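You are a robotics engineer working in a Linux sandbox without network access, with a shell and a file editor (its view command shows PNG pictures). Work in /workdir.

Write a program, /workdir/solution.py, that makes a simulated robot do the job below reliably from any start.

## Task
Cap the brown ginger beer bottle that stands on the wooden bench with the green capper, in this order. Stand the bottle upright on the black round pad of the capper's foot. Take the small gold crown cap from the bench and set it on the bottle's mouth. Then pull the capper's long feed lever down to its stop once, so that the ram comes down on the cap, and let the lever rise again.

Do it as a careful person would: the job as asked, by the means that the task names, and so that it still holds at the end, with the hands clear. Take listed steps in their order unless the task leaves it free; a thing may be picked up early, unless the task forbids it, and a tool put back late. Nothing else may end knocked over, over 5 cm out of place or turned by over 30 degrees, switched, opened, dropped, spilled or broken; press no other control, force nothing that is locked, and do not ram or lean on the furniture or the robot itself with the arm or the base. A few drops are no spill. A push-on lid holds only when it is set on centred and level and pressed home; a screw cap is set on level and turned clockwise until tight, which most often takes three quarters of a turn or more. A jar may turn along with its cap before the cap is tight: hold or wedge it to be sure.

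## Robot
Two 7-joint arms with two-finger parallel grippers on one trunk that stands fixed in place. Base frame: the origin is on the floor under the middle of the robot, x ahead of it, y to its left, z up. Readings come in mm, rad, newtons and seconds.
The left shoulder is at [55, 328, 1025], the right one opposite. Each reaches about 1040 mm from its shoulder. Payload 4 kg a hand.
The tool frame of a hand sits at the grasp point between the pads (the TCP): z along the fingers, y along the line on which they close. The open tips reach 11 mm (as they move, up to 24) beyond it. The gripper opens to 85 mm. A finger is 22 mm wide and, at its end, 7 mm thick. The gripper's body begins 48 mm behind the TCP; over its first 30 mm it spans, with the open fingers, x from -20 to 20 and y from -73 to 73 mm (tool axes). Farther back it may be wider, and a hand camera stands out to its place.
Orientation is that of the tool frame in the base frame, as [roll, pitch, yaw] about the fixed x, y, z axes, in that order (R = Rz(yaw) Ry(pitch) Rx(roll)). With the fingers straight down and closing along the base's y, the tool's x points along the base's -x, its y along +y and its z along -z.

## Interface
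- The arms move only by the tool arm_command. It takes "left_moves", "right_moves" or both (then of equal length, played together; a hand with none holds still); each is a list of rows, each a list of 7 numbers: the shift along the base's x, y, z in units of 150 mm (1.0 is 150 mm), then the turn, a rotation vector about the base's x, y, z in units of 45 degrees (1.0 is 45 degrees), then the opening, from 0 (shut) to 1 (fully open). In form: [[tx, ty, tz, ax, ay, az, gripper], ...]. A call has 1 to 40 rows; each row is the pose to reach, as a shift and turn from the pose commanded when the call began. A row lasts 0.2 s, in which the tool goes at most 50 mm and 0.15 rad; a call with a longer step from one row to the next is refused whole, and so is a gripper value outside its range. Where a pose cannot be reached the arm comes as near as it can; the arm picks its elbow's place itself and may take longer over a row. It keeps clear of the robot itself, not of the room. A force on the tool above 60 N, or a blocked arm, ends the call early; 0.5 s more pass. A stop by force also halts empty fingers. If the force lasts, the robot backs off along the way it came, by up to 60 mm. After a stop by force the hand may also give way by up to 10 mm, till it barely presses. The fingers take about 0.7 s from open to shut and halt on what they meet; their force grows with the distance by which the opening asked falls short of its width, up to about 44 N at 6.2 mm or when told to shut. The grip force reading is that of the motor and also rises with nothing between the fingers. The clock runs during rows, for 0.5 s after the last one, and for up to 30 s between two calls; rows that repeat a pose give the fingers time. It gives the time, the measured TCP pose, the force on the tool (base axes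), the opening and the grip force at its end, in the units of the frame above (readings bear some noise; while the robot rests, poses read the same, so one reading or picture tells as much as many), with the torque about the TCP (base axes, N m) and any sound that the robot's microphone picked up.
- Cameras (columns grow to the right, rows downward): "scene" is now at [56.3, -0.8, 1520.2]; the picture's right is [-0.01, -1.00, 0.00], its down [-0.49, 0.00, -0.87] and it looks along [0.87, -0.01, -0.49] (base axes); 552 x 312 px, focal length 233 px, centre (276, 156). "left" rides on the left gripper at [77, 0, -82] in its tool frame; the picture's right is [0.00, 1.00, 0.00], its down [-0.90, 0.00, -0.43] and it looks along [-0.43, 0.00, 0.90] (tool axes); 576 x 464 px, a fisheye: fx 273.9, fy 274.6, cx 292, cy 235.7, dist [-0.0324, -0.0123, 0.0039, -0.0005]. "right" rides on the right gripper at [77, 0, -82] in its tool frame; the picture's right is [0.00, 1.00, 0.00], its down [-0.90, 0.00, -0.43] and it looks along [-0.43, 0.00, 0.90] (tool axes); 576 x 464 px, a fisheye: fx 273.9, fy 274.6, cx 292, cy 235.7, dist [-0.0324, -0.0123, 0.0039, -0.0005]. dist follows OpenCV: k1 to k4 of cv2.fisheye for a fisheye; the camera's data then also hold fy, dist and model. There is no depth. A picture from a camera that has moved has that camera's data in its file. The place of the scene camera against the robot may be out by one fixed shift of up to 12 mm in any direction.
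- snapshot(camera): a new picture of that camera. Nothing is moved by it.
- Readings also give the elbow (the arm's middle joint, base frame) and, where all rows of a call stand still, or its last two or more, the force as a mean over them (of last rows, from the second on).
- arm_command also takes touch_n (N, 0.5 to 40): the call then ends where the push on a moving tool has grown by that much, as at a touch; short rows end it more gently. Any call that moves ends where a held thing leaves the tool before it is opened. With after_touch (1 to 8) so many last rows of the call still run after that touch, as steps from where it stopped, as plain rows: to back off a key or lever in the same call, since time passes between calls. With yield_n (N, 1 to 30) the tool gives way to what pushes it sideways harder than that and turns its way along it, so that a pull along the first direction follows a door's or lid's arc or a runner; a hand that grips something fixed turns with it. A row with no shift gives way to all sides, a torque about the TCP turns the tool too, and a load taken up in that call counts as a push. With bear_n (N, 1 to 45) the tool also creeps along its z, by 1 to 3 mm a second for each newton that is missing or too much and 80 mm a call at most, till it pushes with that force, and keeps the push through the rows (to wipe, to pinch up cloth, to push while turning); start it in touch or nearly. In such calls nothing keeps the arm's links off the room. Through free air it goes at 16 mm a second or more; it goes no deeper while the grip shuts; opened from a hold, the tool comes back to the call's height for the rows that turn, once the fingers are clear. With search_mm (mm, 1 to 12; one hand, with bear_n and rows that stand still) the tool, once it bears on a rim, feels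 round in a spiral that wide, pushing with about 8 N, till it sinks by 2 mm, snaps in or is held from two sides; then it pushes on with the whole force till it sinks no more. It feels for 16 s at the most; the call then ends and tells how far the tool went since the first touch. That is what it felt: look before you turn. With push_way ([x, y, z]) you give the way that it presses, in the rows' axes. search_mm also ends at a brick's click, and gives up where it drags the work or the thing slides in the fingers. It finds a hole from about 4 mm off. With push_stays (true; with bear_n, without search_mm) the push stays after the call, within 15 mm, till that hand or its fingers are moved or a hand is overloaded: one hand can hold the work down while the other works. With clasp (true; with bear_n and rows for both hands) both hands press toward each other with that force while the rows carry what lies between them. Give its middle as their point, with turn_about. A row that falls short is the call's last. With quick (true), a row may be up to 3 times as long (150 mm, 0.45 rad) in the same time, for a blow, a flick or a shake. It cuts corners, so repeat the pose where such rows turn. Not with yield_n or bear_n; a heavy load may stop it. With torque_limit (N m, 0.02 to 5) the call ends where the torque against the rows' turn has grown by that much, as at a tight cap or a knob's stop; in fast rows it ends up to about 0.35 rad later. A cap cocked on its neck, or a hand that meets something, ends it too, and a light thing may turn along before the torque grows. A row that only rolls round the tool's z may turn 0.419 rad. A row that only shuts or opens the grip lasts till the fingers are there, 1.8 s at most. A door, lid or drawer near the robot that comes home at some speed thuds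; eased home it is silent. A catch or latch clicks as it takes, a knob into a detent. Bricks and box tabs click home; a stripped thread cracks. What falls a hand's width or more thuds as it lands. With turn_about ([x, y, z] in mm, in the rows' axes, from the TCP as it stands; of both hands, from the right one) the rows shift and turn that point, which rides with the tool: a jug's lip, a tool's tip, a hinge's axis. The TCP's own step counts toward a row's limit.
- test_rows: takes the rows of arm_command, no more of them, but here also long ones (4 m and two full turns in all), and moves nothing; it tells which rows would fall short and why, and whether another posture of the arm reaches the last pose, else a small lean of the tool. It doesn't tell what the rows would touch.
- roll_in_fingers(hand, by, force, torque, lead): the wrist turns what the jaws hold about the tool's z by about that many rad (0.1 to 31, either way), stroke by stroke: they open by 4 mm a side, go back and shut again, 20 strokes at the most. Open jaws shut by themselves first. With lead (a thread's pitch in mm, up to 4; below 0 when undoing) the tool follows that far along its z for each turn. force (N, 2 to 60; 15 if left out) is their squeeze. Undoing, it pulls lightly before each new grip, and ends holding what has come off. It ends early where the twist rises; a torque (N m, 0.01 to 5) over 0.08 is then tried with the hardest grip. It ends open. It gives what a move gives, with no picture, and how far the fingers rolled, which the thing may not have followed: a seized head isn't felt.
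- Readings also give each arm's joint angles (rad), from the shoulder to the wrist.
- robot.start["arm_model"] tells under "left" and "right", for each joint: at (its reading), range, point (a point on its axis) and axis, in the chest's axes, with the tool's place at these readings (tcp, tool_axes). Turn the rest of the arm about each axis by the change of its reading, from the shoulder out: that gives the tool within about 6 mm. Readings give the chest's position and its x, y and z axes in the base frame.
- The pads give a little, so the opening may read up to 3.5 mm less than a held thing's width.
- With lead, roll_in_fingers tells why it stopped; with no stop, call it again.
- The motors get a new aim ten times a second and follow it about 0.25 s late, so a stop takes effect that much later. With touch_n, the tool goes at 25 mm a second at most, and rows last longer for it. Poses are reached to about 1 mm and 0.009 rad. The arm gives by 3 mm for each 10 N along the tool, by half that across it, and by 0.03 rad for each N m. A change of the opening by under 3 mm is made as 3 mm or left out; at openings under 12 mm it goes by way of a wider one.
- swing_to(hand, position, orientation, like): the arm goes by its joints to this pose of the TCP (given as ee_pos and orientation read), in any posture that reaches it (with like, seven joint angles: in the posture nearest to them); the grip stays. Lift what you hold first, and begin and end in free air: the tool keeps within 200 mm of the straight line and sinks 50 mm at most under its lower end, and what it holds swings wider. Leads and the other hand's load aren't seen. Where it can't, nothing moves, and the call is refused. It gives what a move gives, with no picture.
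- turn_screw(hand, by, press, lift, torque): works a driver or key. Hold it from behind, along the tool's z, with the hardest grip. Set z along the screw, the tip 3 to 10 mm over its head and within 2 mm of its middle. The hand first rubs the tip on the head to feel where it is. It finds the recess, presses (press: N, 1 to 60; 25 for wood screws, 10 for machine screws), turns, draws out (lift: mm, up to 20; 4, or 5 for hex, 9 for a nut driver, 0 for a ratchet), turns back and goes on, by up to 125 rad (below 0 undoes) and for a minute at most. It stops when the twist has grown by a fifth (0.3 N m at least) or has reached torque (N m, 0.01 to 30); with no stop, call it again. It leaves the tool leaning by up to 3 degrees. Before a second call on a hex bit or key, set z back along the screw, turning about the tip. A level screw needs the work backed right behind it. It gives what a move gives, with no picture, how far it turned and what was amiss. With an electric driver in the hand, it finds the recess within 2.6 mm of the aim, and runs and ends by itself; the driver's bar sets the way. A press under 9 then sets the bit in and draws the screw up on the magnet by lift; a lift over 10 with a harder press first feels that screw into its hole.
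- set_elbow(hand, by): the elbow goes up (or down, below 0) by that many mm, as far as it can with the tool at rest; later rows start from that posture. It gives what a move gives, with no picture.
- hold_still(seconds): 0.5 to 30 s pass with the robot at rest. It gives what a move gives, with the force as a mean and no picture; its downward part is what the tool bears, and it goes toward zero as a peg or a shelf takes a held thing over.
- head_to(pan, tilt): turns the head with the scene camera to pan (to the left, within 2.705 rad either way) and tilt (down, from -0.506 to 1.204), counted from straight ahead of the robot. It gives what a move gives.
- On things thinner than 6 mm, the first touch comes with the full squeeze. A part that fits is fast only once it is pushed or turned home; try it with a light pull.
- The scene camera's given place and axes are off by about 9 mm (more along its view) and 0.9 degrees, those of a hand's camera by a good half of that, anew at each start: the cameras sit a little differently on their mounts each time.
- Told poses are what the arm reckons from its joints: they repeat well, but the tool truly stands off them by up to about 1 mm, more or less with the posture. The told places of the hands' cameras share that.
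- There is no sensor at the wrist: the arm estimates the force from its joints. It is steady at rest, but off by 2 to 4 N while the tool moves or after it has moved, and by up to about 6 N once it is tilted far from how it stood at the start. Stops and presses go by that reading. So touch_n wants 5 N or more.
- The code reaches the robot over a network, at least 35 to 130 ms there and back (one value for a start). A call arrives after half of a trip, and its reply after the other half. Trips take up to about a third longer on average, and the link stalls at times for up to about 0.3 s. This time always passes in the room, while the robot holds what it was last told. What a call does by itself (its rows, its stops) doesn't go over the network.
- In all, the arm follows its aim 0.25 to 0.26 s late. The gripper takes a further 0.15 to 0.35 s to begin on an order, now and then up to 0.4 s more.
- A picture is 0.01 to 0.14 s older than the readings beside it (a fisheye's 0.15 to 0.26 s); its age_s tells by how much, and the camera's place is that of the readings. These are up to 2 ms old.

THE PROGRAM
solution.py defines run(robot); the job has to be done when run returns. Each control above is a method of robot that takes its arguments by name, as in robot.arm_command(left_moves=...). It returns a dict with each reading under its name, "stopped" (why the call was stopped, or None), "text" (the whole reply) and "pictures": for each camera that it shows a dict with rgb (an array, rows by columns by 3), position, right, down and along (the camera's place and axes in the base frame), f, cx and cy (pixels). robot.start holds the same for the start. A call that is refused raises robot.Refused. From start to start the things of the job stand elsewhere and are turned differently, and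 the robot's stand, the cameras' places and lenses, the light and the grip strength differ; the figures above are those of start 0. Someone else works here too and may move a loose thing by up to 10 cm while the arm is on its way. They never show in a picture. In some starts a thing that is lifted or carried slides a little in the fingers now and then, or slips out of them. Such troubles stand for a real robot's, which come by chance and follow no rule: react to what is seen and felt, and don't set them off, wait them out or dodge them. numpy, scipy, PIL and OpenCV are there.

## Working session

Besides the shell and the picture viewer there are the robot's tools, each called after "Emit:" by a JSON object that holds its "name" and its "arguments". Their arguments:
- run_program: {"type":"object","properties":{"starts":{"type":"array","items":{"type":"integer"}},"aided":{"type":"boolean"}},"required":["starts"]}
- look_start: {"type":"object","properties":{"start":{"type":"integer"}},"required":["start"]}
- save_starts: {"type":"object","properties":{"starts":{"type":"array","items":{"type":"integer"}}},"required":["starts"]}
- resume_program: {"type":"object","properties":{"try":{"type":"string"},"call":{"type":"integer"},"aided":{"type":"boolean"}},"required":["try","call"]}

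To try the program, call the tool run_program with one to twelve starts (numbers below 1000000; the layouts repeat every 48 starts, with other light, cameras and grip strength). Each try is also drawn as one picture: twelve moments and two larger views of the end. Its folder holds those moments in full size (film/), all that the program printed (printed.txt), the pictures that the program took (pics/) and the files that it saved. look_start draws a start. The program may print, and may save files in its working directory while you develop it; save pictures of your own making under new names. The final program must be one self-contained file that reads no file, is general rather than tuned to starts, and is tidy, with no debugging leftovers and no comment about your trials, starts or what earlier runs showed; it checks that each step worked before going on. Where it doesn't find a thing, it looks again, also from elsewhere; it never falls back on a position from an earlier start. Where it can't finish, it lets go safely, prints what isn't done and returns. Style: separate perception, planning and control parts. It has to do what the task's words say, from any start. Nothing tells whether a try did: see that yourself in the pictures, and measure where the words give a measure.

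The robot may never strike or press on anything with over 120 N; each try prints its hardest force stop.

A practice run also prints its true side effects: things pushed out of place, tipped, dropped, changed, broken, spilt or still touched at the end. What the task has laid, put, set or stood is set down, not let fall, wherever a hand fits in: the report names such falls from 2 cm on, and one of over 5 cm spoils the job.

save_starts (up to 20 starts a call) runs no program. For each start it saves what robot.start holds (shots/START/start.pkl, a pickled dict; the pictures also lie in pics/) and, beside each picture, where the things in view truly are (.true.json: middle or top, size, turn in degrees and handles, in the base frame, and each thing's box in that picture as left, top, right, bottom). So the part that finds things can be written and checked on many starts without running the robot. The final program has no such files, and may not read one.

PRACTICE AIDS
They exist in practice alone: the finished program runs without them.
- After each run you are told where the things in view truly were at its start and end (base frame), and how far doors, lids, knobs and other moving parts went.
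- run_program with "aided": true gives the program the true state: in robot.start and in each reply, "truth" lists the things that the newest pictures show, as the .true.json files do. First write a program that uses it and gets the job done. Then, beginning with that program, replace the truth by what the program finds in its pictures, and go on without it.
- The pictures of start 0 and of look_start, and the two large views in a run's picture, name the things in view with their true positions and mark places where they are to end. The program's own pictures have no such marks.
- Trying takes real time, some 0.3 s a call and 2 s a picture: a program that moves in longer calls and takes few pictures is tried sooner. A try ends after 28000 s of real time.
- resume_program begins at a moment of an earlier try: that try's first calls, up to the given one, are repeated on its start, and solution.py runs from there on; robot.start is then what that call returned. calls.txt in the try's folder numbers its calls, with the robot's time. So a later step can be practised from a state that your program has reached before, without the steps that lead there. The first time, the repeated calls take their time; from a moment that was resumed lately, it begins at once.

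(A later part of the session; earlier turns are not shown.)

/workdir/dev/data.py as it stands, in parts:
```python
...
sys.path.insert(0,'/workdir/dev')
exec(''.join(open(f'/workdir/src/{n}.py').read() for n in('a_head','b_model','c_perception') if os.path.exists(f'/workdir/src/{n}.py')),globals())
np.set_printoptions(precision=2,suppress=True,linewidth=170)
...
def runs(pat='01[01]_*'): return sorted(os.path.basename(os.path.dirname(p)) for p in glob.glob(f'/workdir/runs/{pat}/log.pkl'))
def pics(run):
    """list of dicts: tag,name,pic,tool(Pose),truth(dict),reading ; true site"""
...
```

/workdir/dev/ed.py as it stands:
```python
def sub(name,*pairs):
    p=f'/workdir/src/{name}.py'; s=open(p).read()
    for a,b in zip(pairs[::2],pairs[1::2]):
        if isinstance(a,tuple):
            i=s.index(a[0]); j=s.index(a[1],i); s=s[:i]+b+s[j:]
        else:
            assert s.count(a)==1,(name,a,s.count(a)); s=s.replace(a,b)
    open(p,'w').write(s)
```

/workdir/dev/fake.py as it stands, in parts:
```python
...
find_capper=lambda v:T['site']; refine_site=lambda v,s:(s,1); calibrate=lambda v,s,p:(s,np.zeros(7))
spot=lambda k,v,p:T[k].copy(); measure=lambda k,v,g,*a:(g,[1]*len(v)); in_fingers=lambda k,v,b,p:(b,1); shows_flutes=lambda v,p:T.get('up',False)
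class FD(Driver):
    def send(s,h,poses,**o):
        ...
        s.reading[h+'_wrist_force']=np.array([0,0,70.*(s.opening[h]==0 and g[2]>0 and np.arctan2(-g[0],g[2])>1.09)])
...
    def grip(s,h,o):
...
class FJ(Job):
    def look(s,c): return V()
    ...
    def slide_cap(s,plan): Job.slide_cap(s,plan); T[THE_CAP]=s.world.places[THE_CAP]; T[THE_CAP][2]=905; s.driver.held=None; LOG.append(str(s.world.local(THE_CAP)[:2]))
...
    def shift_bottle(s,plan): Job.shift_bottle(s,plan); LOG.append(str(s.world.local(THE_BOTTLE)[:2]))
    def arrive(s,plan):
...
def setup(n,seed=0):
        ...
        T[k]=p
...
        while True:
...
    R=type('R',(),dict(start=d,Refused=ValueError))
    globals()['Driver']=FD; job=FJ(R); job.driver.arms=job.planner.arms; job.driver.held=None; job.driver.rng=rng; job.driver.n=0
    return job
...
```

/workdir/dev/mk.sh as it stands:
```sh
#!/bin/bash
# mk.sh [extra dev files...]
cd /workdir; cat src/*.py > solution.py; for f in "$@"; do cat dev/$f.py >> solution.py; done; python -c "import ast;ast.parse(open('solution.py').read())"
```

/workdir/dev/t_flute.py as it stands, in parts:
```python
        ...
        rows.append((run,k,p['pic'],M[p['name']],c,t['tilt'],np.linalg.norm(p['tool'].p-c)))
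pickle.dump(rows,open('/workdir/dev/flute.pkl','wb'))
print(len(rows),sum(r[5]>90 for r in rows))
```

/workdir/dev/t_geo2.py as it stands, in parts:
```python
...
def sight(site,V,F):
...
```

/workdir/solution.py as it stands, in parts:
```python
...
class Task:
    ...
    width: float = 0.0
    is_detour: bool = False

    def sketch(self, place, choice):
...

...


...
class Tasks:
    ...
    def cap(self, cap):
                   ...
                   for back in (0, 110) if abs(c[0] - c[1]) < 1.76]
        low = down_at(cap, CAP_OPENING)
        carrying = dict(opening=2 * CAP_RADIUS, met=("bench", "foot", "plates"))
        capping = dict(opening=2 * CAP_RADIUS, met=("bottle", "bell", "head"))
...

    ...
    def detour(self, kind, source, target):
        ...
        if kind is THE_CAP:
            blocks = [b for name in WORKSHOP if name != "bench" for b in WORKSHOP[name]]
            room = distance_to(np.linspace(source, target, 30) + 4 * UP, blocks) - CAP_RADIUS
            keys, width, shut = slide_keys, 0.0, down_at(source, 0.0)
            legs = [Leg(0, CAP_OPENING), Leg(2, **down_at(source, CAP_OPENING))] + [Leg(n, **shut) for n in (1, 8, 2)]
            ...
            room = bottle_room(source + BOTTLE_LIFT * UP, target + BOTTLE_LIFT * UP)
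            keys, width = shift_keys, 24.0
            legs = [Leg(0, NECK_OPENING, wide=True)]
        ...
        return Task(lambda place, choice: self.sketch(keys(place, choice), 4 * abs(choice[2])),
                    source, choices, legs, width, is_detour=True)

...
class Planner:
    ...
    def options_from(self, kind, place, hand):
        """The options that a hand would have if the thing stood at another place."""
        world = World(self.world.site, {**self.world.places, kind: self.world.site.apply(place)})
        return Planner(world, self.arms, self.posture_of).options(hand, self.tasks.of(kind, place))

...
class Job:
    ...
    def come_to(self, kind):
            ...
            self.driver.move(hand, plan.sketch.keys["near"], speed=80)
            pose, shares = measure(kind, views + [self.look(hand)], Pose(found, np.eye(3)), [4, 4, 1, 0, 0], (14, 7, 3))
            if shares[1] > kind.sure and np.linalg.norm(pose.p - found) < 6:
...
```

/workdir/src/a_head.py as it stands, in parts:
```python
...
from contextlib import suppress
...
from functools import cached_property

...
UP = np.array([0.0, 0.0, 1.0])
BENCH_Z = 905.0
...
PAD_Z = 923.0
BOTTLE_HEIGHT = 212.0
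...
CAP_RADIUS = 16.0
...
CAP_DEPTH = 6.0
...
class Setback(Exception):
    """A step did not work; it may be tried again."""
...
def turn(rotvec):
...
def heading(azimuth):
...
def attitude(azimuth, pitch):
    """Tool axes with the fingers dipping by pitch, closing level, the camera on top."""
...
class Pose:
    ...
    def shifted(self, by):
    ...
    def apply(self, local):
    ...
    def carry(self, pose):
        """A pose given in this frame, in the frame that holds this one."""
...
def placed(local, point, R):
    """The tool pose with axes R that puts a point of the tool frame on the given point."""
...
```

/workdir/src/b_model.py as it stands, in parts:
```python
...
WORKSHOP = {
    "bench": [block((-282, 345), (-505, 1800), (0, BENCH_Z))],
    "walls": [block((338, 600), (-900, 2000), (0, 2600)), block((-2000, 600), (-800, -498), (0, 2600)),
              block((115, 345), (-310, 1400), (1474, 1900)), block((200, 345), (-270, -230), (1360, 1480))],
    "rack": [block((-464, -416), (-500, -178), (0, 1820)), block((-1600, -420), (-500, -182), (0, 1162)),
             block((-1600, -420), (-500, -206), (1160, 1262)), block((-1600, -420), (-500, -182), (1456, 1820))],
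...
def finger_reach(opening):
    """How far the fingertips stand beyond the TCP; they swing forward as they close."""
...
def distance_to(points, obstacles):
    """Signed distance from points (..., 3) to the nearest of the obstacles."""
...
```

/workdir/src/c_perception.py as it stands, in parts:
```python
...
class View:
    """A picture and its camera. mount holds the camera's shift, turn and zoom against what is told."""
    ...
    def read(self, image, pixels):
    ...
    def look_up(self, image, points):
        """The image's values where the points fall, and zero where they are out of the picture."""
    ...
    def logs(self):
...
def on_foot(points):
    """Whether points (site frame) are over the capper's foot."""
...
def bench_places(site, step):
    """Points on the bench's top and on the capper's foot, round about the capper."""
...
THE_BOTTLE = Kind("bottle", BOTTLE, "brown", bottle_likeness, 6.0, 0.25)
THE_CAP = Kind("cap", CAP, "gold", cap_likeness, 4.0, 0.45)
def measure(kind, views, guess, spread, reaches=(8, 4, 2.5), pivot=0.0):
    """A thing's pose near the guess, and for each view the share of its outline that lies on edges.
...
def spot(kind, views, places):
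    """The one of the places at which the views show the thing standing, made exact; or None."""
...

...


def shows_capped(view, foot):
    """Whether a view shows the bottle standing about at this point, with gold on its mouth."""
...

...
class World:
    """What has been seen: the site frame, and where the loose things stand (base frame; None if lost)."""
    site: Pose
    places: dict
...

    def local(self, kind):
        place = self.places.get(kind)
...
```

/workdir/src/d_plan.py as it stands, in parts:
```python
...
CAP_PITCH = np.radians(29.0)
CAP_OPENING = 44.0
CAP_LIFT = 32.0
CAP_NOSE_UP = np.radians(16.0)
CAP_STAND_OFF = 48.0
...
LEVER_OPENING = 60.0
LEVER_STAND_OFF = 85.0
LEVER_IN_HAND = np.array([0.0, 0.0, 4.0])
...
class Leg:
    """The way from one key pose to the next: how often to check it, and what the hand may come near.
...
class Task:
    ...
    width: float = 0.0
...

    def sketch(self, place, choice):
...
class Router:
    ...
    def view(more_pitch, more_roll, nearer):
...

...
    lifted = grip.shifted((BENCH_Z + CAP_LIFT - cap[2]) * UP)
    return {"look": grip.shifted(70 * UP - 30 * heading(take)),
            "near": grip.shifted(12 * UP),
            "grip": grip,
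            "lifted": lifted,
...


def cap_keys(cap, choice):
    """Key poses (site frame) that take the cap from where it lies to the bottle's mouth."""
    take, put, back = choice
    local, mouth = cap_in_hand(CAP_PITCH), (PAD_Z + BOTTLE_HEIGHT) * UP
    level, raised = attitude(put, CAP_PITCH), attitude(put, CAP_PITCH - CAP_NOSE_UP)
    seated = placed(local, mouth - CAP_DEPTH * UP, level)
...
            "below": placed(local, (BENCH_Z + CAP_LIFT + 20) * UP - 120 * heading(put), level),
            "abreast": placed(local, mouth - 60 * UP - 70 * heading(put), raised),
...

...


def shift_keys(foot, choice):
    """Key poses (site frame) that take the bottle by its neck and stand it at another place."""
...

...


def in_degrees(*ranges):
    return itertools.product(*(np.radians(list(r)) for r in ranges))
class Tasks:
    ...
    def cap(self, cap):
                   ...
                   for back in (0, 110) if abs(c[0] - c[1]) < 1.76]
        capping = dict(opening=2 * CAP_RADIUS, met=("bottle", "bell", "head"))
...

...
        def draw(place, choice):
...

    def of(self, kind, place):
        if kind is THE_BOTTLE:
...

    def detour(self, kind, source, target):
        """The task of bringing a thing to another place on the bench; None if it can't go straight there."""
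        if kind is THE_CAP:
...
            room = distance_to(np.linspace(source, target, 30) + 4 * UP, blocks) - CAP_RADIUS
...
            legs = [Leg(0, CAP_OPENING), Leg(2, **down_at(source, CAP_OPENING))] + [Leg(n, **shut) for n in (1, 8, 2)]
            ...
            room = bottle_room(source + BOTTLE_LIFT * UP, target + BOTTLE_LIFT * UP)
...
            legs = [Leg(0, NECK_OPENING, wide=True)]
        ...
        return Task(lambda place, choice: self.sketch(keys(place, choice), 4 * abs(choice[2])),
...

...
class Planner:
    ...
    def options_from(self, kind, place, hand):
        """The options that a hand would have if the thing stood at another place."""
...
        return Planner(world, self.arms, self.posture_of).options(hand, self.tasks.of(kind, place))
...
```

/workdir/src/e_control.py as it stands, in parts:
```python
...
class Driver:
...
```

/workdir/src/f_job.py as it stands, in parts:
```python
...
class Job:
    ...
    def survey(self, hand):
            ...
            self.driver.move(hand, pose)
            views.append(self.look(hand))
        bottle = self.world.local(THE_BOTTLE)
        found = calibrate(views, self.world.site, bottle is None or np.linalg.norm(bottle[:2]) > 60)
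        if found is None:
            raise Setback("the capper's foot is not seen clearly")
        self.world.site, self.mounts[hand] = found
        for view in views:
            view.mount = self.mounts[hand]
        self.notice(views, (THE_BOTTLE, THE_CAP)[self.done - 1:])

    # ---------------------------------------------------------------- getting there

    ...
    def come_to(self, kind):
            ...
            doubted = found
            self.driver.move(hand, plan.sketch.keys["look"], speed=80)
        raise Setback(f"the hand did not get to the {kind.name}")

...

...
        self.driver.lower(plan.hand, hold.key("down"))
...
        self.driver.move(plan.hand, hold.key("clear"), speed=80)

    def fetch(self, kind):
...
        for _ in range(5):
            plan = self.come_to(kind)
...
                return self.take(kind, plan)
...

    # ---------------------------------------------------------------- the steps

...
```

```bash
cd /workdir; cat > /tmp/e.py <<'EOF'
import sys; sys.path.insert(0,'/workdir/dev')
from ed import sub
sub('a_head','from dataclasses import dataclass\n','from dataclasses import dataclass, replace\n')
sub('c_perception',
'def shows_capped(view, foot):',
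'''def shows_flutes(view, place):
    """Whether a close view shows the ribbed inside of a cap that lies at this place, not its smooth top."""
    ring = [place + 12 * heading(angle) + 5 * UP for angle in np.linspace(0, 2 * np.pi, 126, endpoint=False)]
    shade = view.look_up(view.logs[1], np.array(ring))
    fine, coarse = (ndimage.gaussian_filter1d(shade, blur, mode="wrap") for blur in (0.7, 3))
    return np.median(np.abs(fine - coarse)) > 0.033


def shows_capped(view, foot):''',
'''    places: dict

''','''    places: dict
    cap_is_upturned: bool = False

''')
sub('d_plan',
'LEVER_OPENING = 60.0\n','FLIP_PITCH = np.radians(20.0)\nFLIP_X = -215.0\nLEVER_OPENING = 60.0\n',
'    is_detour: bool = False\n','    detour: str = None\n',
('def cap_keys(cap, choice):','            "below"'),
'''def pick_keys(cap, take, back):
    """Key poses (site frame) that pick the cap up from where it lies."""
    grip = placed(cap_in_hand(CAP_PITCH), cap, attitude(take, CAP_PITCH))
    lifted = grip.shifted((BENCH_Z + CAP_LIFT - cap[2]) * UP)
    return {"look": grip.shifted(70 * UP - 30 * heading(take)),
            "near": grip.shifted(12 * UP),
            "grip": grip,
            "lifted": lifted,
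            "drawn": lifted.shifted(-back * heading(take) + 10 * UP)}


def cap_keys(cap, choice):
    """Key poses (site frame) that take the cap from where it lies to the bottle's mouth."""
    take, put, back = choice
    local, mouth = cap_in_hand(CAP_PITCH), (PAD_Z + BOTTLE_HEIGHT) * UP
    level, raised = attitude(put, CAP_PITCH), attitude(put, CAP_PITCH - CAP_NOSE_UP)
    seated = placed(local, mouth - CAP_DEPTH * UP, level)
    return {**pick_keys(cap, take, back),
''',
'def shift_keys(foot, choice):',
'''def flip_keys(cap, choice):
    """Key poses (site frame) that roll an upturned cap over and lay it down, the camera beyond the bench's edge."""
    take, put, back, way, y = choice
    R = [attitude(put, FLIP_PITCH) @ turn([0, 0, way * roll]) for roll in (0, np.pi / 2, np.pi)]
    down = placed([11.0, 0.0, finger_reach(2 * CAP_RADIUS)], [FLIP_X, y, BENCH_Z], R[2])
    high = down.p + 65 * UP
    return {**pick_keys(cap, take, back),
            "raised": Pose(high, R[0]), "on edge": Pose(high, R[1]), "rolled": Pose(high, R[2]),
            "down": down, "clear": down.shifted(120 * UP)}


def shift_keys(foot, choice):''',
('''        low = down_at(cap, CAP_OPENING)
        carrying''','    def detour(self'),
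'''        capping = dict(opening=2 * CAP_RADIUS, met=("bottle", "bell", "head"))
        return Task(draw, cap, choices, cap_legs(cap, 8) + [Leg(n, **capping) for n in (3, 2, 2, 2, 2)], width=33.0)

    def flip(self, cap):
        def draw(place, choice):
            take, put, back, _, y = choice
            cost = 7 * abs(put) + 2 * abs(take - put) + back / 40 + abs(y) / 40
            return self.sketch(flip_keys(place, choice), cost)
        choices = [(*c, *more) for c in in_degrees(range(-135, 136, 15), (-35, 0, 35)) if abs(c[0] - c[1]) < 1.76
                   for more in itertools.product((0, 110), (-1, 1), (-130, 0, 130))]
        return Task(draw, cap, choices, cap_legs(cap, 8, 5, 5, 2, 2), width=33.0, detour="flip")

    def of(self, kind, place):
        if kind is THE_BOTTLE:
            return self.bottle(place)
        return self.flip(place) if self.world.cap_is_upturned else self.cap(place)

''',
'def in_degrees(*ranges):',
'''def cap_legs(cap, *samples):
    """The legs on which the cap is picked up, and more, with so many samples each, that carry it low over the bench."""
    return ([Leg(0, CAP_OPENING)] + [Leg(n, **down_at(cap, CAP_OPENING)) for n in (2, 1, 1)]
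            + [Leg(n, 2 * CAP_RADIUS, met=("bench", "foot", "plates")) for n in (3, *samples)])


def in_degrees(*ranges):''',
'keys, width, shut = slide_keys, 0.0, down_at(source, 0.0)','name, keys, width, shut = "slide", slide_keys, 0.0, down_at(source, 0.0)',
'keys, width = shift_keys, 24.0','name, keys, width = "shift", shift_keys, 24.0',
'blocks = [b for name in WORKSHOP if name != "bench" for b in WORKSHOP[name]]','blocks = [b for part in WORKSHOP if part != "bench" for b in WORKSHOP[part]]',
'source, choices, legs, width, is_detour=True)','source, choices, legs, width, name)',
'world = World(self.world.site, {**self.world.places, kind: self.world.site.apply(place)})','world = replace(self.world, places={**self.world.places, kind: self.world.site.apply(place)})')
sub('f_job',
('''            pose, shares = measure(kind, views + [self.look(hand)]''','''            self.driver.move(hand, plan.sketch.keys["look"], speed=80)
        raise'''),
'''            views.append(self.look(hand))
            pose, shares = measure(kind, views, Pose(found, np.eye(3)), [4, 4, 1, 0, 0], (14, 7, 3))
            if kind is THE_CAP and shows_flutes(views[1], pose.p) != self.world.cap_is_upturned:
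                self.world.cap_is_upturned = not self.world.cap_is_upturned
            elif shares[1] > kind.sure and np.linalg.norm(pose.p - found) < 6:
                self.refit(plan, pose.p)
                return plan
            elif doubted is not None and np.linalg.norm(doubted - found) < 4:
                return plan
            doubted = found
''',
('    def fetch(self, kind):','    # ---------------------------------------------------------------- the steps'),
'''    def flip_cap(self, plan):
        hold = self.take(THE_CAP, plan)
        hold.carry("lifted", "drawn", "raised", "on edge", "rolled")
        self.driver.move(plan.hand, hold.key("down").shifted(10 * UP), speed=60)
        self.driver.lower(plan.hand, hold.key("down"))
        self.driver.move(plan.hand, self.driver.aim[plan.hand].shifted(1.3 * UP))
        self.open_hand(hold.key("down").apply(hold.seen.p) * [1, 1, 0] + BENCH_Z * UP)
        self.world.cap_is_upturned = False
        self.driver.move(plan.hand, hold.key("clear"), speed=80)

    def fetch(self, kind):
        """Take hold of a thing for its step, once it lies the right way up at a place with room for the hand."""
        detours = {"shift": self.shift_bottle, "slide": self.slide_cap, "flip": self.flip_cap}
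        for _ in range(5):
            plan = self.come_to(kind)
            if plan.task.detour is None:
                return self.take(kind, plan)
            self.detours[kind] += plan.task.detour != "flip"
            detours[plan.task.detour](plan)
        raise Setback(f"the {kind.name} does not come to lie ready")

''')
EOF
python /tmp/e.py; sed -i "s/'D' if plan.task.is_detour else/'D'+plan.task.detour if plan.task.detour else/" dev/spy.py dev/fake.py
cat > /tmp/e.py <<'EOF'
s=open('/workdir/dev/fake.py').read()
s=s.replace("in_fingers=lambda k,v,b,p:b","in_fingers=lambda k,v,b,p:(b,1); shows_flutes=lambda v,p:T.get('up',False)")
s=s.replace("    def feel(s,h,key,force=6): s.send(h,[key.shifted(6*UP)])","    def feel(s,h,key,force=6,speed=1): s.send(h,[key]); return False\n    def lower(s,h,p): s.send(h,[p]); return 0")
s=s.replace("    def shift_bottle","    def flip_cap(s,plan): Job.flip_cap(s,plan); T['up']=False; T[THE_CAP]=s.world.places[THE_CAP]; LOG.append(str(s.world.local(THE_CAP)[:2]))\n    def shift_bottle")
s=s.replace("        T[k]=p\n","""        T[k]=p
    if seed>=100:
        T['up']=True
        while True:
            l=np.array([rng.uniform(-200,60),rng.uniform(-130,130),905.]); l[2]=921 if on_foot(l) else 905
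            if np.hypot(*l[:2])>47 and distance_to(l+4*UP,WORKSHOP['column']+(WORKSHOP['foot'] if l[2]<910 else []))>16: break
        T[THE_CAP]=S.apply(l)
""")
open('/workdir/dev/fake.py','w').write(s)
EOF
python /tmp/e.py; cd dev; (timeout 550 python fake.py 100 $(seq 0 2 35) > /tmp/f0.txt 2>&1 & timeout 550 python fake.py 100 $(seq 1 2 35) > /tmp/f1.txt 2>&1; wait); cat /tmp/f0.txt /tmp/f1.txt | cut -c1-200
```

```text
0 [-154. -130.] [ -2. -73.] Sr63 Br48 Dslider19 Dslider19 [-106. -125.] Dflipr29 [-209.   -0.] Cr27 Ll50/-90a 23s
2 [-40. 175.] [-32. 101.] Sr61 Br45 Cr21! Cr24 Dflipr24 [-209.    0.] Cr27 Ll36/-90a 20s
4 [-164.  306.] [-106.   13.] Sl30 Bl27 Cl27 Dflipl29 [-209.    0.] Cl27 Ll31/-60 29s
6 [ 58. 115.] [-159.   58.] Sl61 Bl46 Cl27 Dflipl28 [-209.  130.] Cl27 Ll37/-90 12s
8 [-163.  286.] [-134.  -11.] Sr72 Br44a Cr27 Dflipr29 [-209.   -0.] Cr27 Ll50/-90a 21s
Could not set the cap on the bottle yet: no hand can get at the cap
Could not set the cap on the bottle yet: no hand can get at the cap
Could not set the cap on the bottle yet: no hand can get at the cap
Not done: set the cap on the bottle; pull the lever; let the lever rise.
10 [-184.  298.] [ 48. -36.] Sr34 Br33 6s
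12 [-188.  347.] [-119.   75.] Sr37 Br32 Cr20 Dflipr16 [-210.  127.] Cr27 Lr54/-45 25s
14 [-79. 171.] [-94. -14.] Sr40 Br35 Cr27 Dflipr29 [-210.  133.] Cr27 Ll52/-75a 24s
16 [-221.  301.] [-129.  102.] Sl25 Sr42 Br33 Cr27a Dflipr29 [-209.   -0.] Cr27 Ll44/-90a 33s
18 [-205.   86.] [ 59. 123.] Sr41 Br46 Cr27 Dflipr29 [-209.   -0.] Cr27 Ll50/-90a 15s
20 [-148.  159.] [-179.   41.] Sr70 Br48 Cr27 Dflipr29 [-209.   -0.] Cr27 Ll50/-90a 15s
22 [-215.   37.] [-193.   95.] Sl42 Bl33 Cl23 Dflipl29 [-210.  127.] Cl23 Lr45/-60a 23s
24 [ 46. 217.] [-143.   92.] Sl54 Bl42 Cl27 Dflipl29 [-209.    0.] Cl27 Ll50/-90 15s
26 [-14. 105.] [ -16. -127.] Sl40 Bl48 Cl27 Dflipl29 [-209.   -0.] Cl27 Ll45/-60 13s
28 [-236.  235.] [-198.   54.] Sr52 Br33 Cr27 Dflipr29 [-209.  130.] Cr27 Ll52/-75a 15s
30 [-198.   79.] [-76. -93.] Sr41 Br46 Dslider32 Dslider32 [-195.  -95.] Dflipr29 [-209.  130.] Cr27 Ll50/-90a 20s
32 [-189.   10.] [-170.  -78.] Sr41 Br43 Cr27 Dflipr29 [-209.  130.] Cr27 Ll45/-90a 17s
34 [-39. 157.] [-198.   37.] Sl53 Bl46 Cl27 Dflipl29 [-209.    0.] Cl27 Ll50/-90 13s
1 [-235.  210.] [-193.  128.] Sl27! Sl41 Bl34a Cl27 Dflipl29 [-210.   -3.] Cl27 Ll40/-60 15s
3 [-237.   67.] [-53. -49.] Sr39 Br46 Cr27 Dflipr29 [-209.   -0.] Cr27 Ll38/-90a 15s
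5 [-159.  155.] [-35.  93.] Sr63 Br45 Cr15 Dflipr15 [-209.  130.] Cr27 Ll50/-90a 17s
7 [-225.   28.] [-142. -124.] Sr41 Br46 Cr27 Dflipr26 [-209.   -0.] Cr27 Ll50/-90a 17s
9 [-189.  198.] [ -20. -125.] Sr39 Br28 Cr27 Dflipr29 [-210.  133.] Cr27 Ll50/-90a 16s
Could not set the cap on the bottle yet: no hand can get at the cap
Could not set the cap on the bottle yet: no hand can get at the cap
Could not set the cap on the bottle yet: no hand can get at the cap
Not done: set the cap on the bottle; pull the lever; let the lever rise.
11 [ 71. 240.] [ 45. -98.] Sr35 Br22 Cr23 11s
13 [-240.  231.] [-104.   21.] Sr66 Br35 Cr20 Dflipr29 [-209.  130.] Cr20 Ll52/-75a 17s
15 [-14. 234.] [-186.  -55.] Sl53 Bl33 Cl27 Dflipl27 [-210. -133.] Cl27 Ll52/-75 17s
17 [-82. 241.] [-117.  -30.] Sl51 Bl33 Cl23 Dflipl29 [-209.   -0.] Cl27 Ll52/-75 21s
19 [-131.  211.] [ 35. 100.] Sl32 Bl32 Cl23 Dflipl25 [-209.   -0.] Cl27 Ll52/-75 23s
21 [-19. 233.] [-29.  84.] Sr87 Br33 Dslider32 Dslider32 [-110.  135.] Sl49a Dflipl29 [-210.  127.] Cl21 Ll40/-60a 37s
23 [-237.  151.] [-22. 111.] Sr41 Br46 Cr27 Dflipr29 [-210.   -3.] Cr27 Ll52/-75a 16s
25 [-138.   82.] [-132.   30.] Sr54 Br46 Cr27 Dflipr29 [-210.   -3.] Cr27 Ll50/-90a 15s
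27 [-134.  240.] [  0. -70.] Sr36 Br46 Dslider22 Dslider22 [ -29. -114.] Dflipr27 [-209.   -0.] Cr27 Ll44/-75a 18s
29 [-38. 123.] [-168.  -96.] Sl51! Sl53 Bl35 Cl27 Dflipl29 [-209.  130.] Cl27 Ll22/-90 20s
31 [-195.  201.] [-5. 85.] Sr65 Br31 Cr21a Dflipr21 [-209.  130.] Cr27 Ll47/-90a 17s
33 [-86.  99.] [-97.  80.] Sr36 Br46 Dslider26 Dslider26 [-30. 125.] Dflipr29 [-209.   -0.] Cr27 Ll52/-75a 29s
35 [-143.  252.] [-84.   9.] Sr63 Br46a Cr27 Dflipr29 [-210.  133.] Cr27 Ll31/-90a 23s
```

```bash
cd /workdir; sed -i "s/^DROP=.*/DROP=('cap',); DROP_SEED=0/" dev/x_drop.py; dev/mk.sh spy x_drop
```

```text
(no output)
```

Emit:
{"name": "run_program", "arguments": {"starts": [3,4,9,10], "aided": true}}

```text
start 3: the program ran to its end; ended at 189 s after 104 calls; force stops 0; side effects: none; picture: runs/019_start3/film.png
truly, at the start (base frame, mm): ginger beer bottle middle [476.0, 251.0, 1011.0], turned -95.0 degrees; bottle capper foot top [686.0, 290.0, 923.0], turned -45.0 degrees; crown cap middle [707.0, 21.0, 908.0], turned -24.0 degrees; left ginger beer bottle's neck top [476.0, 251.0, 1111.0], turned -95.0 degrees; bottle capper lever middle [712.0, 270.0, 1378.0], turned to -0.0 degrees (shut 0.0, open 85.0); jam jar middle [434.0, -309.0, 1209.0], turned -159.0 degrees; jam jar middle [362.0, -385.0, 1209.0], turned -143.0 degrees; jam jar middle [505.0, -239.0, 1209.0], turned -179.0 degrees; jam jar middle [504.0, -389.0, 1209.0], turned -118.0 degrees; jam jar middle [431.0, -458.0, 1209.0], turned -113.0 degrees; jam jar middle [286.0, -457.0, 1209.0], turned -179.0 degrees; jam jar middle [574.0, -316.0, 1209.0], turned -85.0 degrees; fruit press plate middle [368.0, 552.0, 1250.0], slid to 0.0 (shut 0.0, open 172.0); fruit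 press crank middle [334.0, 517.0, 1312.0], turned to 0.0 degrees (shut 0.0, open 360.0); jam jar middle [359.0, -531.0, 1209.0], turned -131.0 degrees; capper ram middle [686.0, 290.0, 1232.0], slid to -0.0 (shut 0.0, open 50.0)
truly, at the end (base frame, mm): ginger beer bottle middle [684.0, 290.0, 1029.0], turned -111.0 degrees; bottle capper foot top [686.0, 290.0, 923.0], turned -45.0 degrees; left ginger beer bottle's neck top [684.0, 290.0, 1129.0], turned -111.0 degrees; bottle capper lever middle [712.0, 270.0, 1378.0], turned to -0.0 degrees (shut 0.0, open 85.0); capper ram middle [686.0, 290.0, 1232.0], slid to 0.0 (shut 0.0, open 50.0); pickle jar middle [788.0, 460.0, 1549.0], turned -84.0 degrees; pickle jar middle [859.0, 388.0, 1549.0], turned -5.0 degrees; pickle jar middle [929.0, 313.0, 1549.0], turned -21.0 degrees; can crusher ram middle [898.0, 21.0, 1166.0], slid to -0.0 (shut 0.0, open 115.0); fruit press crank middle [334.0, 517.0, 1312.0], turned to 0.0 degrees (shut 0.0, open 360.0); jam jar middle [505.0, -239.0, 1209.0], turned -179.0 degrees; fruit press plate middle [368.0, 552.0, 1250.0], slid to 0.0 (shut 0.0, open 172.0); can crusher lever middle [924.0, 1.0, 1346.0], turned to -0.0 degrees (shut 0.0, open 85.0)
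truly, parts that move: bottle capper lever turns from 0 (shut) to 85 (open) degrees: -0 at the start, -0 to 54.8 on the way, -0 at the end; fruit press plate slides from 0 (shut) to 172 (open) mm: 0 at the start, 0 to 0 on the way, 0 at the end; fruit press crank turns from 0 (shut) to 360 (open) degrees: 0 at the start, 0 to 0 on the way, 0 at the end; capper ram slides from 0 (shut) to 50 (open) mm: -0 at the start, -0 to 32.2 on the way, 0 at the end; can crusher ram slides from 0 (shut) to 115 (open) mm: -0 at the start, -0 to -0 on the way, -0 at the end; can crusher lever turns from 0 (shut) to 85 (open) degrees: -0 at the start, -0 to -0 on the way, -0 at the end; rye jar clip turns from 0 (shut) to 80 (open) degrees: -0 at the start, -0 to -0 on the way, -0 at the end; rye jar lid turns from 0 (shut) to 125 (open) degrees: -0 at the start, -0 to -0 on the way, -0 at the end
Sr47 Br46 [16]w59.1 [34]stood [-1.   0.8] [-1.4  1.4] Cr27 [41]w33.9 DROP cap [ -57.   -0. 1112.] 
[53] Could not set the cap on the bottle yet: the cap has left the fingers 
 Cr27 [60]w31.8 [80]capped (array([  1.,   0., 104.]), 0) Ll52a [94]pulled [-75. -20. 180.] a54.7 5@51.6 7@52.6 6@54.4 9@54.5 16@54.6 22@54.7 26@54.8 Vr86 
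[104] Done: the bottle stands capped on the pad. 
 t=189.3

start 4: the program ran to its end; ended at 204 s after 105 calls; force stops 0; side effects: none; picture: runs/019_start4/film.png
truly, at the start (base frame, mm): ginger beer bottle middle [348.0, 270.0, 1011.0], turned 65.0 degrees; bottle capper foot top [651.0, 255.0, 923.0], turned -45.0 degrees; crown cap middle [426.0, 140.0, 908.0], turned 14.0 degrees; left ginger beer bottle's neck top [348.0, 270.0, 1111.0], turned 65.0 degrees; bottle capper lever middle [676.0, 234.0, 1378.0], turned to -0.0 degrees (shut 0.0, open 85.0); jam jar middle [399.0, -344.0, 1209.0], turned -159.0 degrees; jam jar middle [470.0, -274.0, 1209.0], turned -179.0 degrees; jam jar middle [327.0, -421.0, 1209.0], turned -143.0 degrees; jam jar middle [469.0, -424.0, 1209.0], turned -118.0 degrees; jam jar middle [538.0, -351.0, 1209.0], turned -85.0 degrees; fruit press plate middle [332.0, 516.0, 1250.0], slid to 0.0 (shut 0.0, open 172.0); jam jar middle [396.0, -494.0, 1209.0], turned -113.0 degrees; capper ram middle [651.0, 255.0, 1232.0], slid to -0.0 (shut 0.0, open 50.0); strawberry middle [619.0, 506.0, 925.0], turned -133.0 degrees; strawberry middle [616.0, 537.0, 923.0], turned 137.0 degrees; berry bowl middle [636.0, 523.0, 926.0], turned -135.0 degrees
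truly, at the end (base frame, mm): ginger beer bottle middle [651.0, 256.0, 1029.0], turned 35.0 degrees; bottle capper foot top [651.0, 255.0, 923.0], turned -45.0 degrees; left ginger beer bottle's neck top [651.0, 256.0, 1129.0], turned 35.0 degrees; bottle capper lever middle [676.0, 234.0, 1378.0], turned to -0.0 degrees (shut 0.0, open 85.0); capper ram middle [651.0, 255.0, 1232.0], slid to 0.0 (shut 0.0, open 50.0); jam jar middle [470.0, -274.0, 1209.0], turned -179.0 degrees; food tin middle [468.0, -276.0, 895.0], turned -142.0 degrees; food tin middle [396.0, -347.0, 895.0], turned -180.0 degrees; fruit press crank middle [298.0, 482.0, 1312.0], turned to 0.0 degrees (shut 0.0, open 360.0); food tin middle [542.0, -350.0, 895.0], turned -168.0 degrees; fruit press plate middle [332.0, 516.0, 1250.0], slid to 0.0 (shut 0.0, open 172.0); can crusher lever middle [888.0, -34.0, 1346.0], turned to -0.0 degrees (shut 0.0, open 85.0); can crusher ram middle [863.0, -14.0, 1166.0], slid to -0.0 (shut 0.0, open 115.0)
truly, parts that move: bottle capper lever turns from 0 (shut) to 85 (open) degrees: -0 at the start, -0 to 54.9 on the way, -0 at the end; fruit press plate slides from 0 (shut) to 172 (open) mm: 0 at the start, 0 to 0 on the way, 0 at the end; capper ram slides from 0 (shut) to 50 (open) mm: -0 at the start, -0 to 32.3 on the way, 0 at the end; can crusher ram slides from 0 (shut) to 115 (open) mm: -0 at the start, -0 to -0 on the way, -0 at the end; fruit press crank turns from 0 (shut) to 360 (open) degrees: 0 at the start, 0 to 0 on the way, 0 at the end; can crusher lever turns from 0 (shut) to 85 (open) degrees: -0 at the start, -0 to -0 on the way, -0 at the end
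Sr67 Br31 [15]w59.2 SLID bottle [-3.7 -0.4  1.9] tilt 0 [34]stood [ 0.7 -0.1] [0. 0.] Cr27 Cr27 [46]w33.5 DROP cap [ -89.    0. 1031.] 
[56] Could not set the cap on the bottle yet: the cap has left the fingers 
 Cr27 Cr27 [65]w34.0 [85]capped (array([  1.,   1., 104.]), 0) Ll45a [101]pulled [-90. -20. 180.] a54.7 8@50.6 9@52.0 9@53.5 14@54.5 24@54.7 28@54.8 34@54.9 
[105] Done: the bottle stands capped on the pad. 
 t=203.7

start 9: the program ran to its end; ended at 210 s after 105 calls; force stops 0; side effects: none; picture: runs/019_start9/film.png
truly, at the start (base frame, mm): ginger beer bottle middle [443.0, 289.0, 1011.0], turned 130.0 degrees; bottle capper foot top [651.0, 255.0, 923.0], turned -45.0 degrees; crown cap middle [793.0, 127.0, 908.0], turned -26.0 degrees; left ginger beer bottle's neck top [443.0, 289.0, 1111.0], turned 130.0 degrees; bottle capper lever middle [676.0, 234.0, 1378.0], turned to -0.0 degrees (shut 0.0, open 85.0); jam jar middle [399.0, -344.0, 1209.0], turned -159.0 degrees; jam jar middle [470.0, -274.0, 1209.0], turned -179.0 degrees; jam jar middle [327.0, -421.0, 1209.0], turned -143.0 degrees; jam jar middle [469.0, -424.0, 1209.0], turned -118.0 degrees; jam jar middle [538.0, -351.0, 1209.0], turned -85.0 degrees; fruit press plate middle [332.0, 516.0, 1250.0], slid to 0.0 (shut 0.0, open 172.0); fruit press crank middle [298.0, 482.0, 1312.0], turned to 0.0 degrees (shut 0.0, open 360.0); jam jar middle [396.0, -494.0, 1209.0], turned -113.0 degrees; capper ram middle [651.0, 255.0, 1232.0], slid to -0.0 (shut 0.0, open 50.0); strawberry middle [619.0, 506.0, 925.0], turned -133.0 degrees; strawberry middle [616.0, 537.0, 923.0], turned 137.0 degrees
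truly, at the end (base frame, mm): ginger beer bottle middle [649.0, 253.0, 1029.0], turned 100.0 degrees; bottle capper foot top [651.0, 255.0, 923.0], turned -45.0 degrees; crown cap middle [-49497.0, -76650.0, -99996.0], turned -10.0 degrees; left ginger beer bottle's neck top [649.0, 253.0, 1129.0], turned 100.0 degrees; bottle capper lever middle [676.0, 234.0, 1378.0], turned to -0.0 degrees (shut 0.0, open 85.0); capper ram middle [651.0, 255.0, 1232.0], slid to 0.0 (shut 0.0, open 50.0); fruit press crank middle [298.0, 482.0, 1312.0], turned to 0.0 degrees (shut 0.0, open 360.0); jam jar middle [470.0, -274.0, 1209.0], turned -179.0 degrees; fruit press plate middle [332.0, 516.0, 1250.0], slid to 0.0 (shut 0.0, open 172.0); can crusher lever middle [888.0, -34.0, 1346.0], turned to -0.0 degrees (shut 0.0, open 85.0)
truly, parts that move: bottle capper lever turns from 0 (shut) to 85 (open) degrees: -0 at the start, -0 to 54.9 on the way, -0 at the end; fruit press plate slides from 0 (shut) to 172 (open) mm: 0 at the start, 0 to 0 on the way, 0 at the end; fruit press crank turns from 0 (shut) to 360 (open) degrees: 0 at the start, 0 to 0 on the way, 0 at the end; capper ram slides from 0 (shut) to 50 (open) mm: -0 at the start, -0 to 32.3 on the way, 0 at the end; can crusher ram slides from 0 (shut) to 115 (open) mm: -0 at the start, -0 to -0 on the way, -0 at the end; can crusher lever turns from 0 (shut) to 85 (open) degrees: -0 at the start, -0 to -0 on the way, -0 at the end
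Sr62 Br38 Br37 [22]w59.7 [40]stood [-0.7  0.3] [-2.8  0. ] Cr27 [47]w34.0 DROP cap [-94. -38. 955.] 
[56] Could not set the cap on the bottle yet: the cap has left the fingers 
 Cr27 Cr27 [65]w34.0 [86]capped (array([  1.,   1., 104.]), 0) Ll39a [101]pulled [-90. -20. 180.] a54.5 8@50.4 8@52.1 12@52.7 8@54.5 17@54.7 24@54.8 31@54.9 
[105] Done: the bottle stands capped on the pad. 
 t=209.7

start 10: the program ran to its end; ended at 331 s after 159 calls; force stops 0; side effects: none; picture: runs/019_start10/film.png
truly, at the start (base frame, mm): ginger beer bottle middle [460.0, -44.0, 1011.0], turned 54.0 degrees; bottle capper foot top [690.0, -330.0, 923.0], turned -90.0 degrees; crown cap middle [461.0, -243.0, 908.0], turned 0.0 degrees; left ginger beer bottle's neck top [460.0, -44.0, 1111.0], turned 54.0 degrees; bottle capper lever middle [694.0, -363.0, 1378.0], turned to -0.0 degrees (shut 0.0, open 85.0); gingham jar cover middle [548.0, 367.0, 906.0], its own corners [[631.0, 445.0, 906.0], [474.0, 450.0, 906.0], [466.0, 293.0, 906.0], [624.0, 288.0, 906.0]], 100% lying open; capper ram middle [690.0, -330.0, 1232.0], slid to -0.0 (shut 0.0, open 50.0); food tin middle [186.0, -576.0, 895.0], turned 173.0 degrees; fruit press crank middle [602.0, 80.0, 1312.0], turned to 0.0 degrees (shut 0.0, open 360.0); gingham jar cover middle [548.0, 607.0, 905.0], its own corners [[624.0, 692.0, 906.0], [467.0, 683.0, 906.0], [473.0, 526.0, 906.0], [631.0, 535.0, 906.0]], 100% lying open; fruit press plate middle [650.0, 80.0, 1250.0], slid to 0.0 (shut 0.0, open 172.0); ice cream maker switch middle [687.0, 502.0, 940.0], turned to -9.0 degrees (shut -9.0, open 9.0); can crusher ram middle [650.0, -670.0, 1166.0], slid to -0.0 (shut 0.0, open 115.0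); food tin middle [84.0, -575.0, 895.0], turned 135.0 degrees; ice cream maker lid middle [797.0, 470.0, 1073.0], turned to -0.0 degrees (shut 0.0, open 100.0)
truly, at the end (base frame, mm): ginger beer bottle middle [689.0, -330.0, 1029.0], turned 34.0 degrees; bottle capper foot top [690.0, -330.0, 923.0], turned -90.0 degrees; left ginger beer bottle's neck top [689.0, -330.0, 1129.0], turned 34.0 degrees; bottle capper lever middle [694.0, -363.0, 1378.0], turned to -0.0 degrees (shut 0.0, open 85.0); capper ram middle [690.0, -330.0, 1232.0], slid to 0.0 (shut 0.0, open 50.0); pickle jar middle [882.0, -383.0, 1549.0], turned -50.0 degrees; pickle jar middle [879.0, -486.0, 1549.0], turned -66.0 degrees; fruit press plate middle [650.0, 80.0, 1250.0], slid to 0.0 (shut 0.0, open 172.0); fruit press crank middle [602.0, 80.0, 1312.0], turned to 0.0 degrees (shut 0.0, open 360.0); can crusher lever middle [654.0, -703.0, 1346.0], turned to -0.0 degrees (shut 0.0, open 85.0); pickle jar middle [883.0, -282.0, 1549.0], turned -129.0 degrees; can crusher ram middle [650.0, -670.0, 1166.0], slid to -0.0 (shut 0.0, open 115.0); hops jar clip middle [843.0, -164.0, 1591.0], turned to -0.0 degrees (shut 0.0, open 80.0); jam jar middle [188.0, -576.0, 1209.0], turned 136.0 degrees; strawberry middle [845.0, -130.0, 925.0], turned -178.0 degrees
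truly, parts that move: bottle capper lever turns from 0 (shut) to 85 (open) degrees: -0 at the start, -0 to 54.8 on the way, -0 at the end; capper ram slides from 0 (shut) to 50 (open) mm: -0 at the start, -0 to 32.2 on the way, 0 at the end; fruit press crank turns from 0 (shut) to 360 (open) degrees: 0 at the start, 0 to 0 on the way, 0 at the end; fruit press plate slides from 0 (shut) to 172 (open) mm: 0 at the start, 0 to 0 on the way, 0 at the end; ice cream maker switch turns from -9 (shut) to 9 (open) degrees: -9 at the start, -9 to -9 on the way, -9 at the end; can crusher ram slides from 0 (shut) to 115 (open) mm: -0 at the start, -0 to -0 on the way, -0 at the end; ice cream maker lid turns from 0 (shut) to 100 (open) degrees: -0 at the start, -0 to -0 on the way, -0 at the end; can crusher lever turns from 0 (shut) to 85 (open) degrees: -0 at the start, -0 to -0 on the way, -0 at the end
Sl35 Bl32 [21]w59.6 [40]stood [ 0.9 -0.2] [-1.  1.] Cl23 Cl23 [49]w33.6 DROP cap [ -57.   40. 1075.] 
[59] Could not set the cap on the bottle yet: the cap has left the fingers 
 Dslidel35 Dslidel33 Dflipl29 MOVED[86] cap [-13.  75. 908.] -> [-106.  135.  908.] tilt 180 hand 182 [88]w33.6 Cl23 MOVED[109] cap [-106.  135.  908.] -> [-224.  137.  908.] tilt 0 hand 167 Cl23 [113]w34.0 [133]capped (array([  1.,  -1., 104.]), 0) Lr45a [147]pulled [-60.   0.   0.] a54.7 8@47.7 8@50.5 6@52.0 11@52.7 12@54.5 19@54.7 28@54.8 Vl125a 
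[159] Done: the bottle stands capped on the pad. 
 t=330.9
```

```bash
cd /workdir/dev; python lg.py 017_start10 152 167 | cut -c1-150; cat > t_stay.py <<'EOF'
from data import *
n=0;res=[]
for run in runs('01[3-9]_*'):
    S,P=pics(run)
    for k,p in enumerate(P):
        t=p['truth'].get('ginger beer bottle')
        if p['name']!='scene' or not t or k<4 or t['tilt']>5: continue
        l=S.local(t['centre'])
        if np.hypot(*l[:2])>10: continue
        f=spot(THE_BOTTLE,[View(p['pic'])],bench_places(S,6.0))
        res.append(-1 if f is None else round(np.hypot(*S.local(f)[:2])))
print(res)
EOF
python t_stay.py
```

```text
152 arm_command:stand_bottle<stand_botl t314.6 p[   2.3   -5.4 1008.6] F[ 2.  2. -3.] w59.6 n4
153 snapshot:watch<stand_bottle        tle[   7.   -6. 1030.]t1 in[22. -1. -0.] cap[-71.  -5. 924.]t180
154 arm_command:carry_bottle<stand_botl t319.3 p[ -84.2   18.7 1038.7] F[ 4.  2. -2.] w59.6 n20
155 snapshot:watch<carry_bottle       
156 arm_command:carry_bottle<stand_botl t321.0 p[ -77.5   27.4 1022.7] F[ 2.  1. -3.] w59.6 n5
157 snapshot:watch<carry_bottle       
158 arm_command:carry_bottle<stand_botl t325.3 p[  -6.     1.8 1026.1] F[ 2.  2. -3.] w59.6 n17
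159 snapshot:watch<carry_bottle       
160 arm_command:stand_bottle<stand_botl t328.9 p[  -6.9    1.  1007.8] F[1. 2. 0.] w59.6 n14 STOP  the force on the tool changed b
161 arm_command:stand_bottle<stand_botl t330.6 p[  -6.2    0.7 1007.9] F[2. 1. 0.] w59.6 n5 STOP  the force on the tool changed b
162 arm_command:open_hand<stand_bottlel t332.4 p[  -6.2    0.6 1008. ] F[2. 1. 2.] w85.2 n1
163 arm_command:stand_bottle<stand_botl t334.4 p[ -65.6   23.6 1016.3] F[2. 1. 2.] w85.2 n7
164 snapshot:stand_bottle<stand_bottle
165 arm_command:stand_bottle<stand_botl t336.9 p[ -85.1   29.9 1119.5] F[2. 0. 2.] w85.2 n9
166 snapshot:stand_bottle<stand_bottle
167 snapshot:set_cap<set_cap          
[19, 20, 364, 19, 18, 389, 10, 13, 368, 148, 9, 18, 388, 7, 11, 3, 5, 6, 28, 148, 10, 21, 21, 380, 13, 13, 89, 168, 6, 7, 7, 7, 7, 7, 384, 16, 17, 16, 18, 19, 24, 17, 23, 18, 23, 21, 16, 21, 21, 21, 21, 21, 21, 21, 395, 24, 45, 16, 13, 17, 15, 15, 17, 17, 17, 14, 15, 15, 14, 15, 15, 12, 11, 11, 92, 385, 15, 16, 21, 21, 36, 18, 15, 48]
```

```bash
cd /workdir; cat > /tmp/e.py <<'EOF'
import sys; sys.path.insert(0,'/workdir/dev')
from ed import sub
sub('a_head','import itertools\n','import itertools\nfrom collections import Counter\n')
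sub('d_plan','FLIP_X = -215.0','FLIP_X = -210.0')
sub('f_job',
'''    SETBACKS = 14

''','''    """Leads the robot through the steps; one that fails is tried again from what is then seen."""

    SETBACKS = 14
    SETBACKS_ALIKE = 4

''',
('        setbacks = 0\n','        if self.done < len(self.steps):\n            with'),
'''        setbacks = Counter()
        while self.done < len(self.steps):
            name, step = self.steps[self.done]
            try:
                self.let_go()
                step()
                self.done += 1
            except Exception as setback:
                print(f"Could not {name} yet: {setback}")
                setbacks[str(setback)] += 1
                if sum(setbacks.values()) >= self.SETBACKS or max(setbacks.values()) >= self.SETBACKS_ALIKE:
                    break
''',
'    def sees_capped(self):',
'''    def sight(self, kind, view):
        """Take a thing's place from a close view of where it was expected. Returns it, or None."""
        expected = self.world.places[kind]
        found = self.world.places[kind] = spot(kind, [view], bench_places(self.world.site, kind.step))
        if found is None:
            self.ruled_out[kind].append(expected)
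        return found

    def look_closer(self, kind):
        plan = self.reach(self.planner.tasks.view(self.world.local(kind), (45, 65), 280), self.liking())
        self.sight(kind, self.look(plan.hand))

    def sees_capped(self):''',
'''        doubted = None
        for _ in range(12):''','''        doubted, closer_looks = None, 3
        for _ in range(12):''',
'''            if plan is None:
                self.world.places[kind] = None
                raise Setback(f"no hand can get at the {kind.name}")
''','''            if plan is None:
                if not closer_looks:
                    raise Setback(f"no hand can get at the {kind.name}")
                closer_looks -= 1
                self.look_closer(kind)
                continue
''',
('            found = self.world.places[kind] = spot(kind, views, bench','            if found is None or np'),
'''            found = self.sight(kind, views[0])
''')
EOF
python /tmp/e.py; grep -n "def come_to" -A42 src/f_job.py
cat > dev/x_flip.py <<'EOF'

def HOOK(job):
    job.find_site(); job.done=1; job.stand_bottle(); job.done=2
    real=shows_flutes
    for k in range(2):
        globals()['shows_flutes']=lambda v,p:True; job.world.cap_is_upturned=True
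        try: job.flip_cap(job.come_to(THE_CAP))
        finally: globals()['shows_flutes']=real
        if k==0:
            plan=job.come_to(THE_CAP); SAY('->',plan.task.detour)
            if plan.task.detour=='flip': job.flip_cap(plan)
    job.run()
EOF
dev/mk.sh spy x_flip
```

```text
169:    def come_to(self, kind):
170-        """Bring an open hand next to a thing. Returns the plan, fitted to where the thing is."""
171-        doubted, closer_looks = None, 3
172-        for _ in range(12):
173-            self.seek(kind)
174-            plan = self.planner.choose_hold(kind, self.liking(), self.detours[kind] < 2)
175-            if plan is None:
176-                if not closer_looks:
177-                    raise Setback(f"no hand can get at the {kind.name}")
178-                closer_looks -= 1
179-                self.look_closer(kind)
180-                continue
181-            hand, expected = plan.hand, self.world.places[kind]
182-            if hand not in self.mounts:
183-                self.survey(hand)
184-                continue
185-            if not self.arrive(plan):
186-                continue
187-            views = [self.look(hand)]
188-            found = self.sight(kind, views[0])
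189-            if found is None or np.linalg.norm(found - expected) > 10 or not self.refit(plan, found):
190-                continue
191-            self.driver.move(hand, plan.sketch.keys["near"], speed=80)
192-            views.append(self.look(hand))
193-            pose, shares = measure(kind, views, Pose(found, np.eye(3)), [4, 4, 1, 0, 0], (14, 7, 3))
194-            if kind is THE_CAP and shows_flutes(views[1], pose.p) != self.world.cap_is_upturned:
195-                self.world.cap_is_upturned = not self.world.cap_is_upturned
196-            elif shares[1] > kind.sure and np.linalg.norm(pose.p - found) < 6:
197-                self.refit(plan, pose.p)
198-                return plan
199-            elif doubted is not None and np.linalg.norm(doubted - found) < 4:
200-                return plan
201-            doubted = found
202-            self.driver.move(hand, plan.sketch.keys["look"], speed=80)
203-        raise Setback(f"the hand did not get to the {kind.name}")
204-
205-    def refit(self, plan, place):
206-        """Shift a plan's key poses to where its thing has been measured. Returns whether they still do."""
207-        sketch = plan.task.sketch(self.world.site.local(place), plan.sketch.choice)
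208-        if sketch:
209-            plan.sketch, plan.place = sketch, place
210-        return bool(sketch) and self.planner.allows(plan)
211-
```

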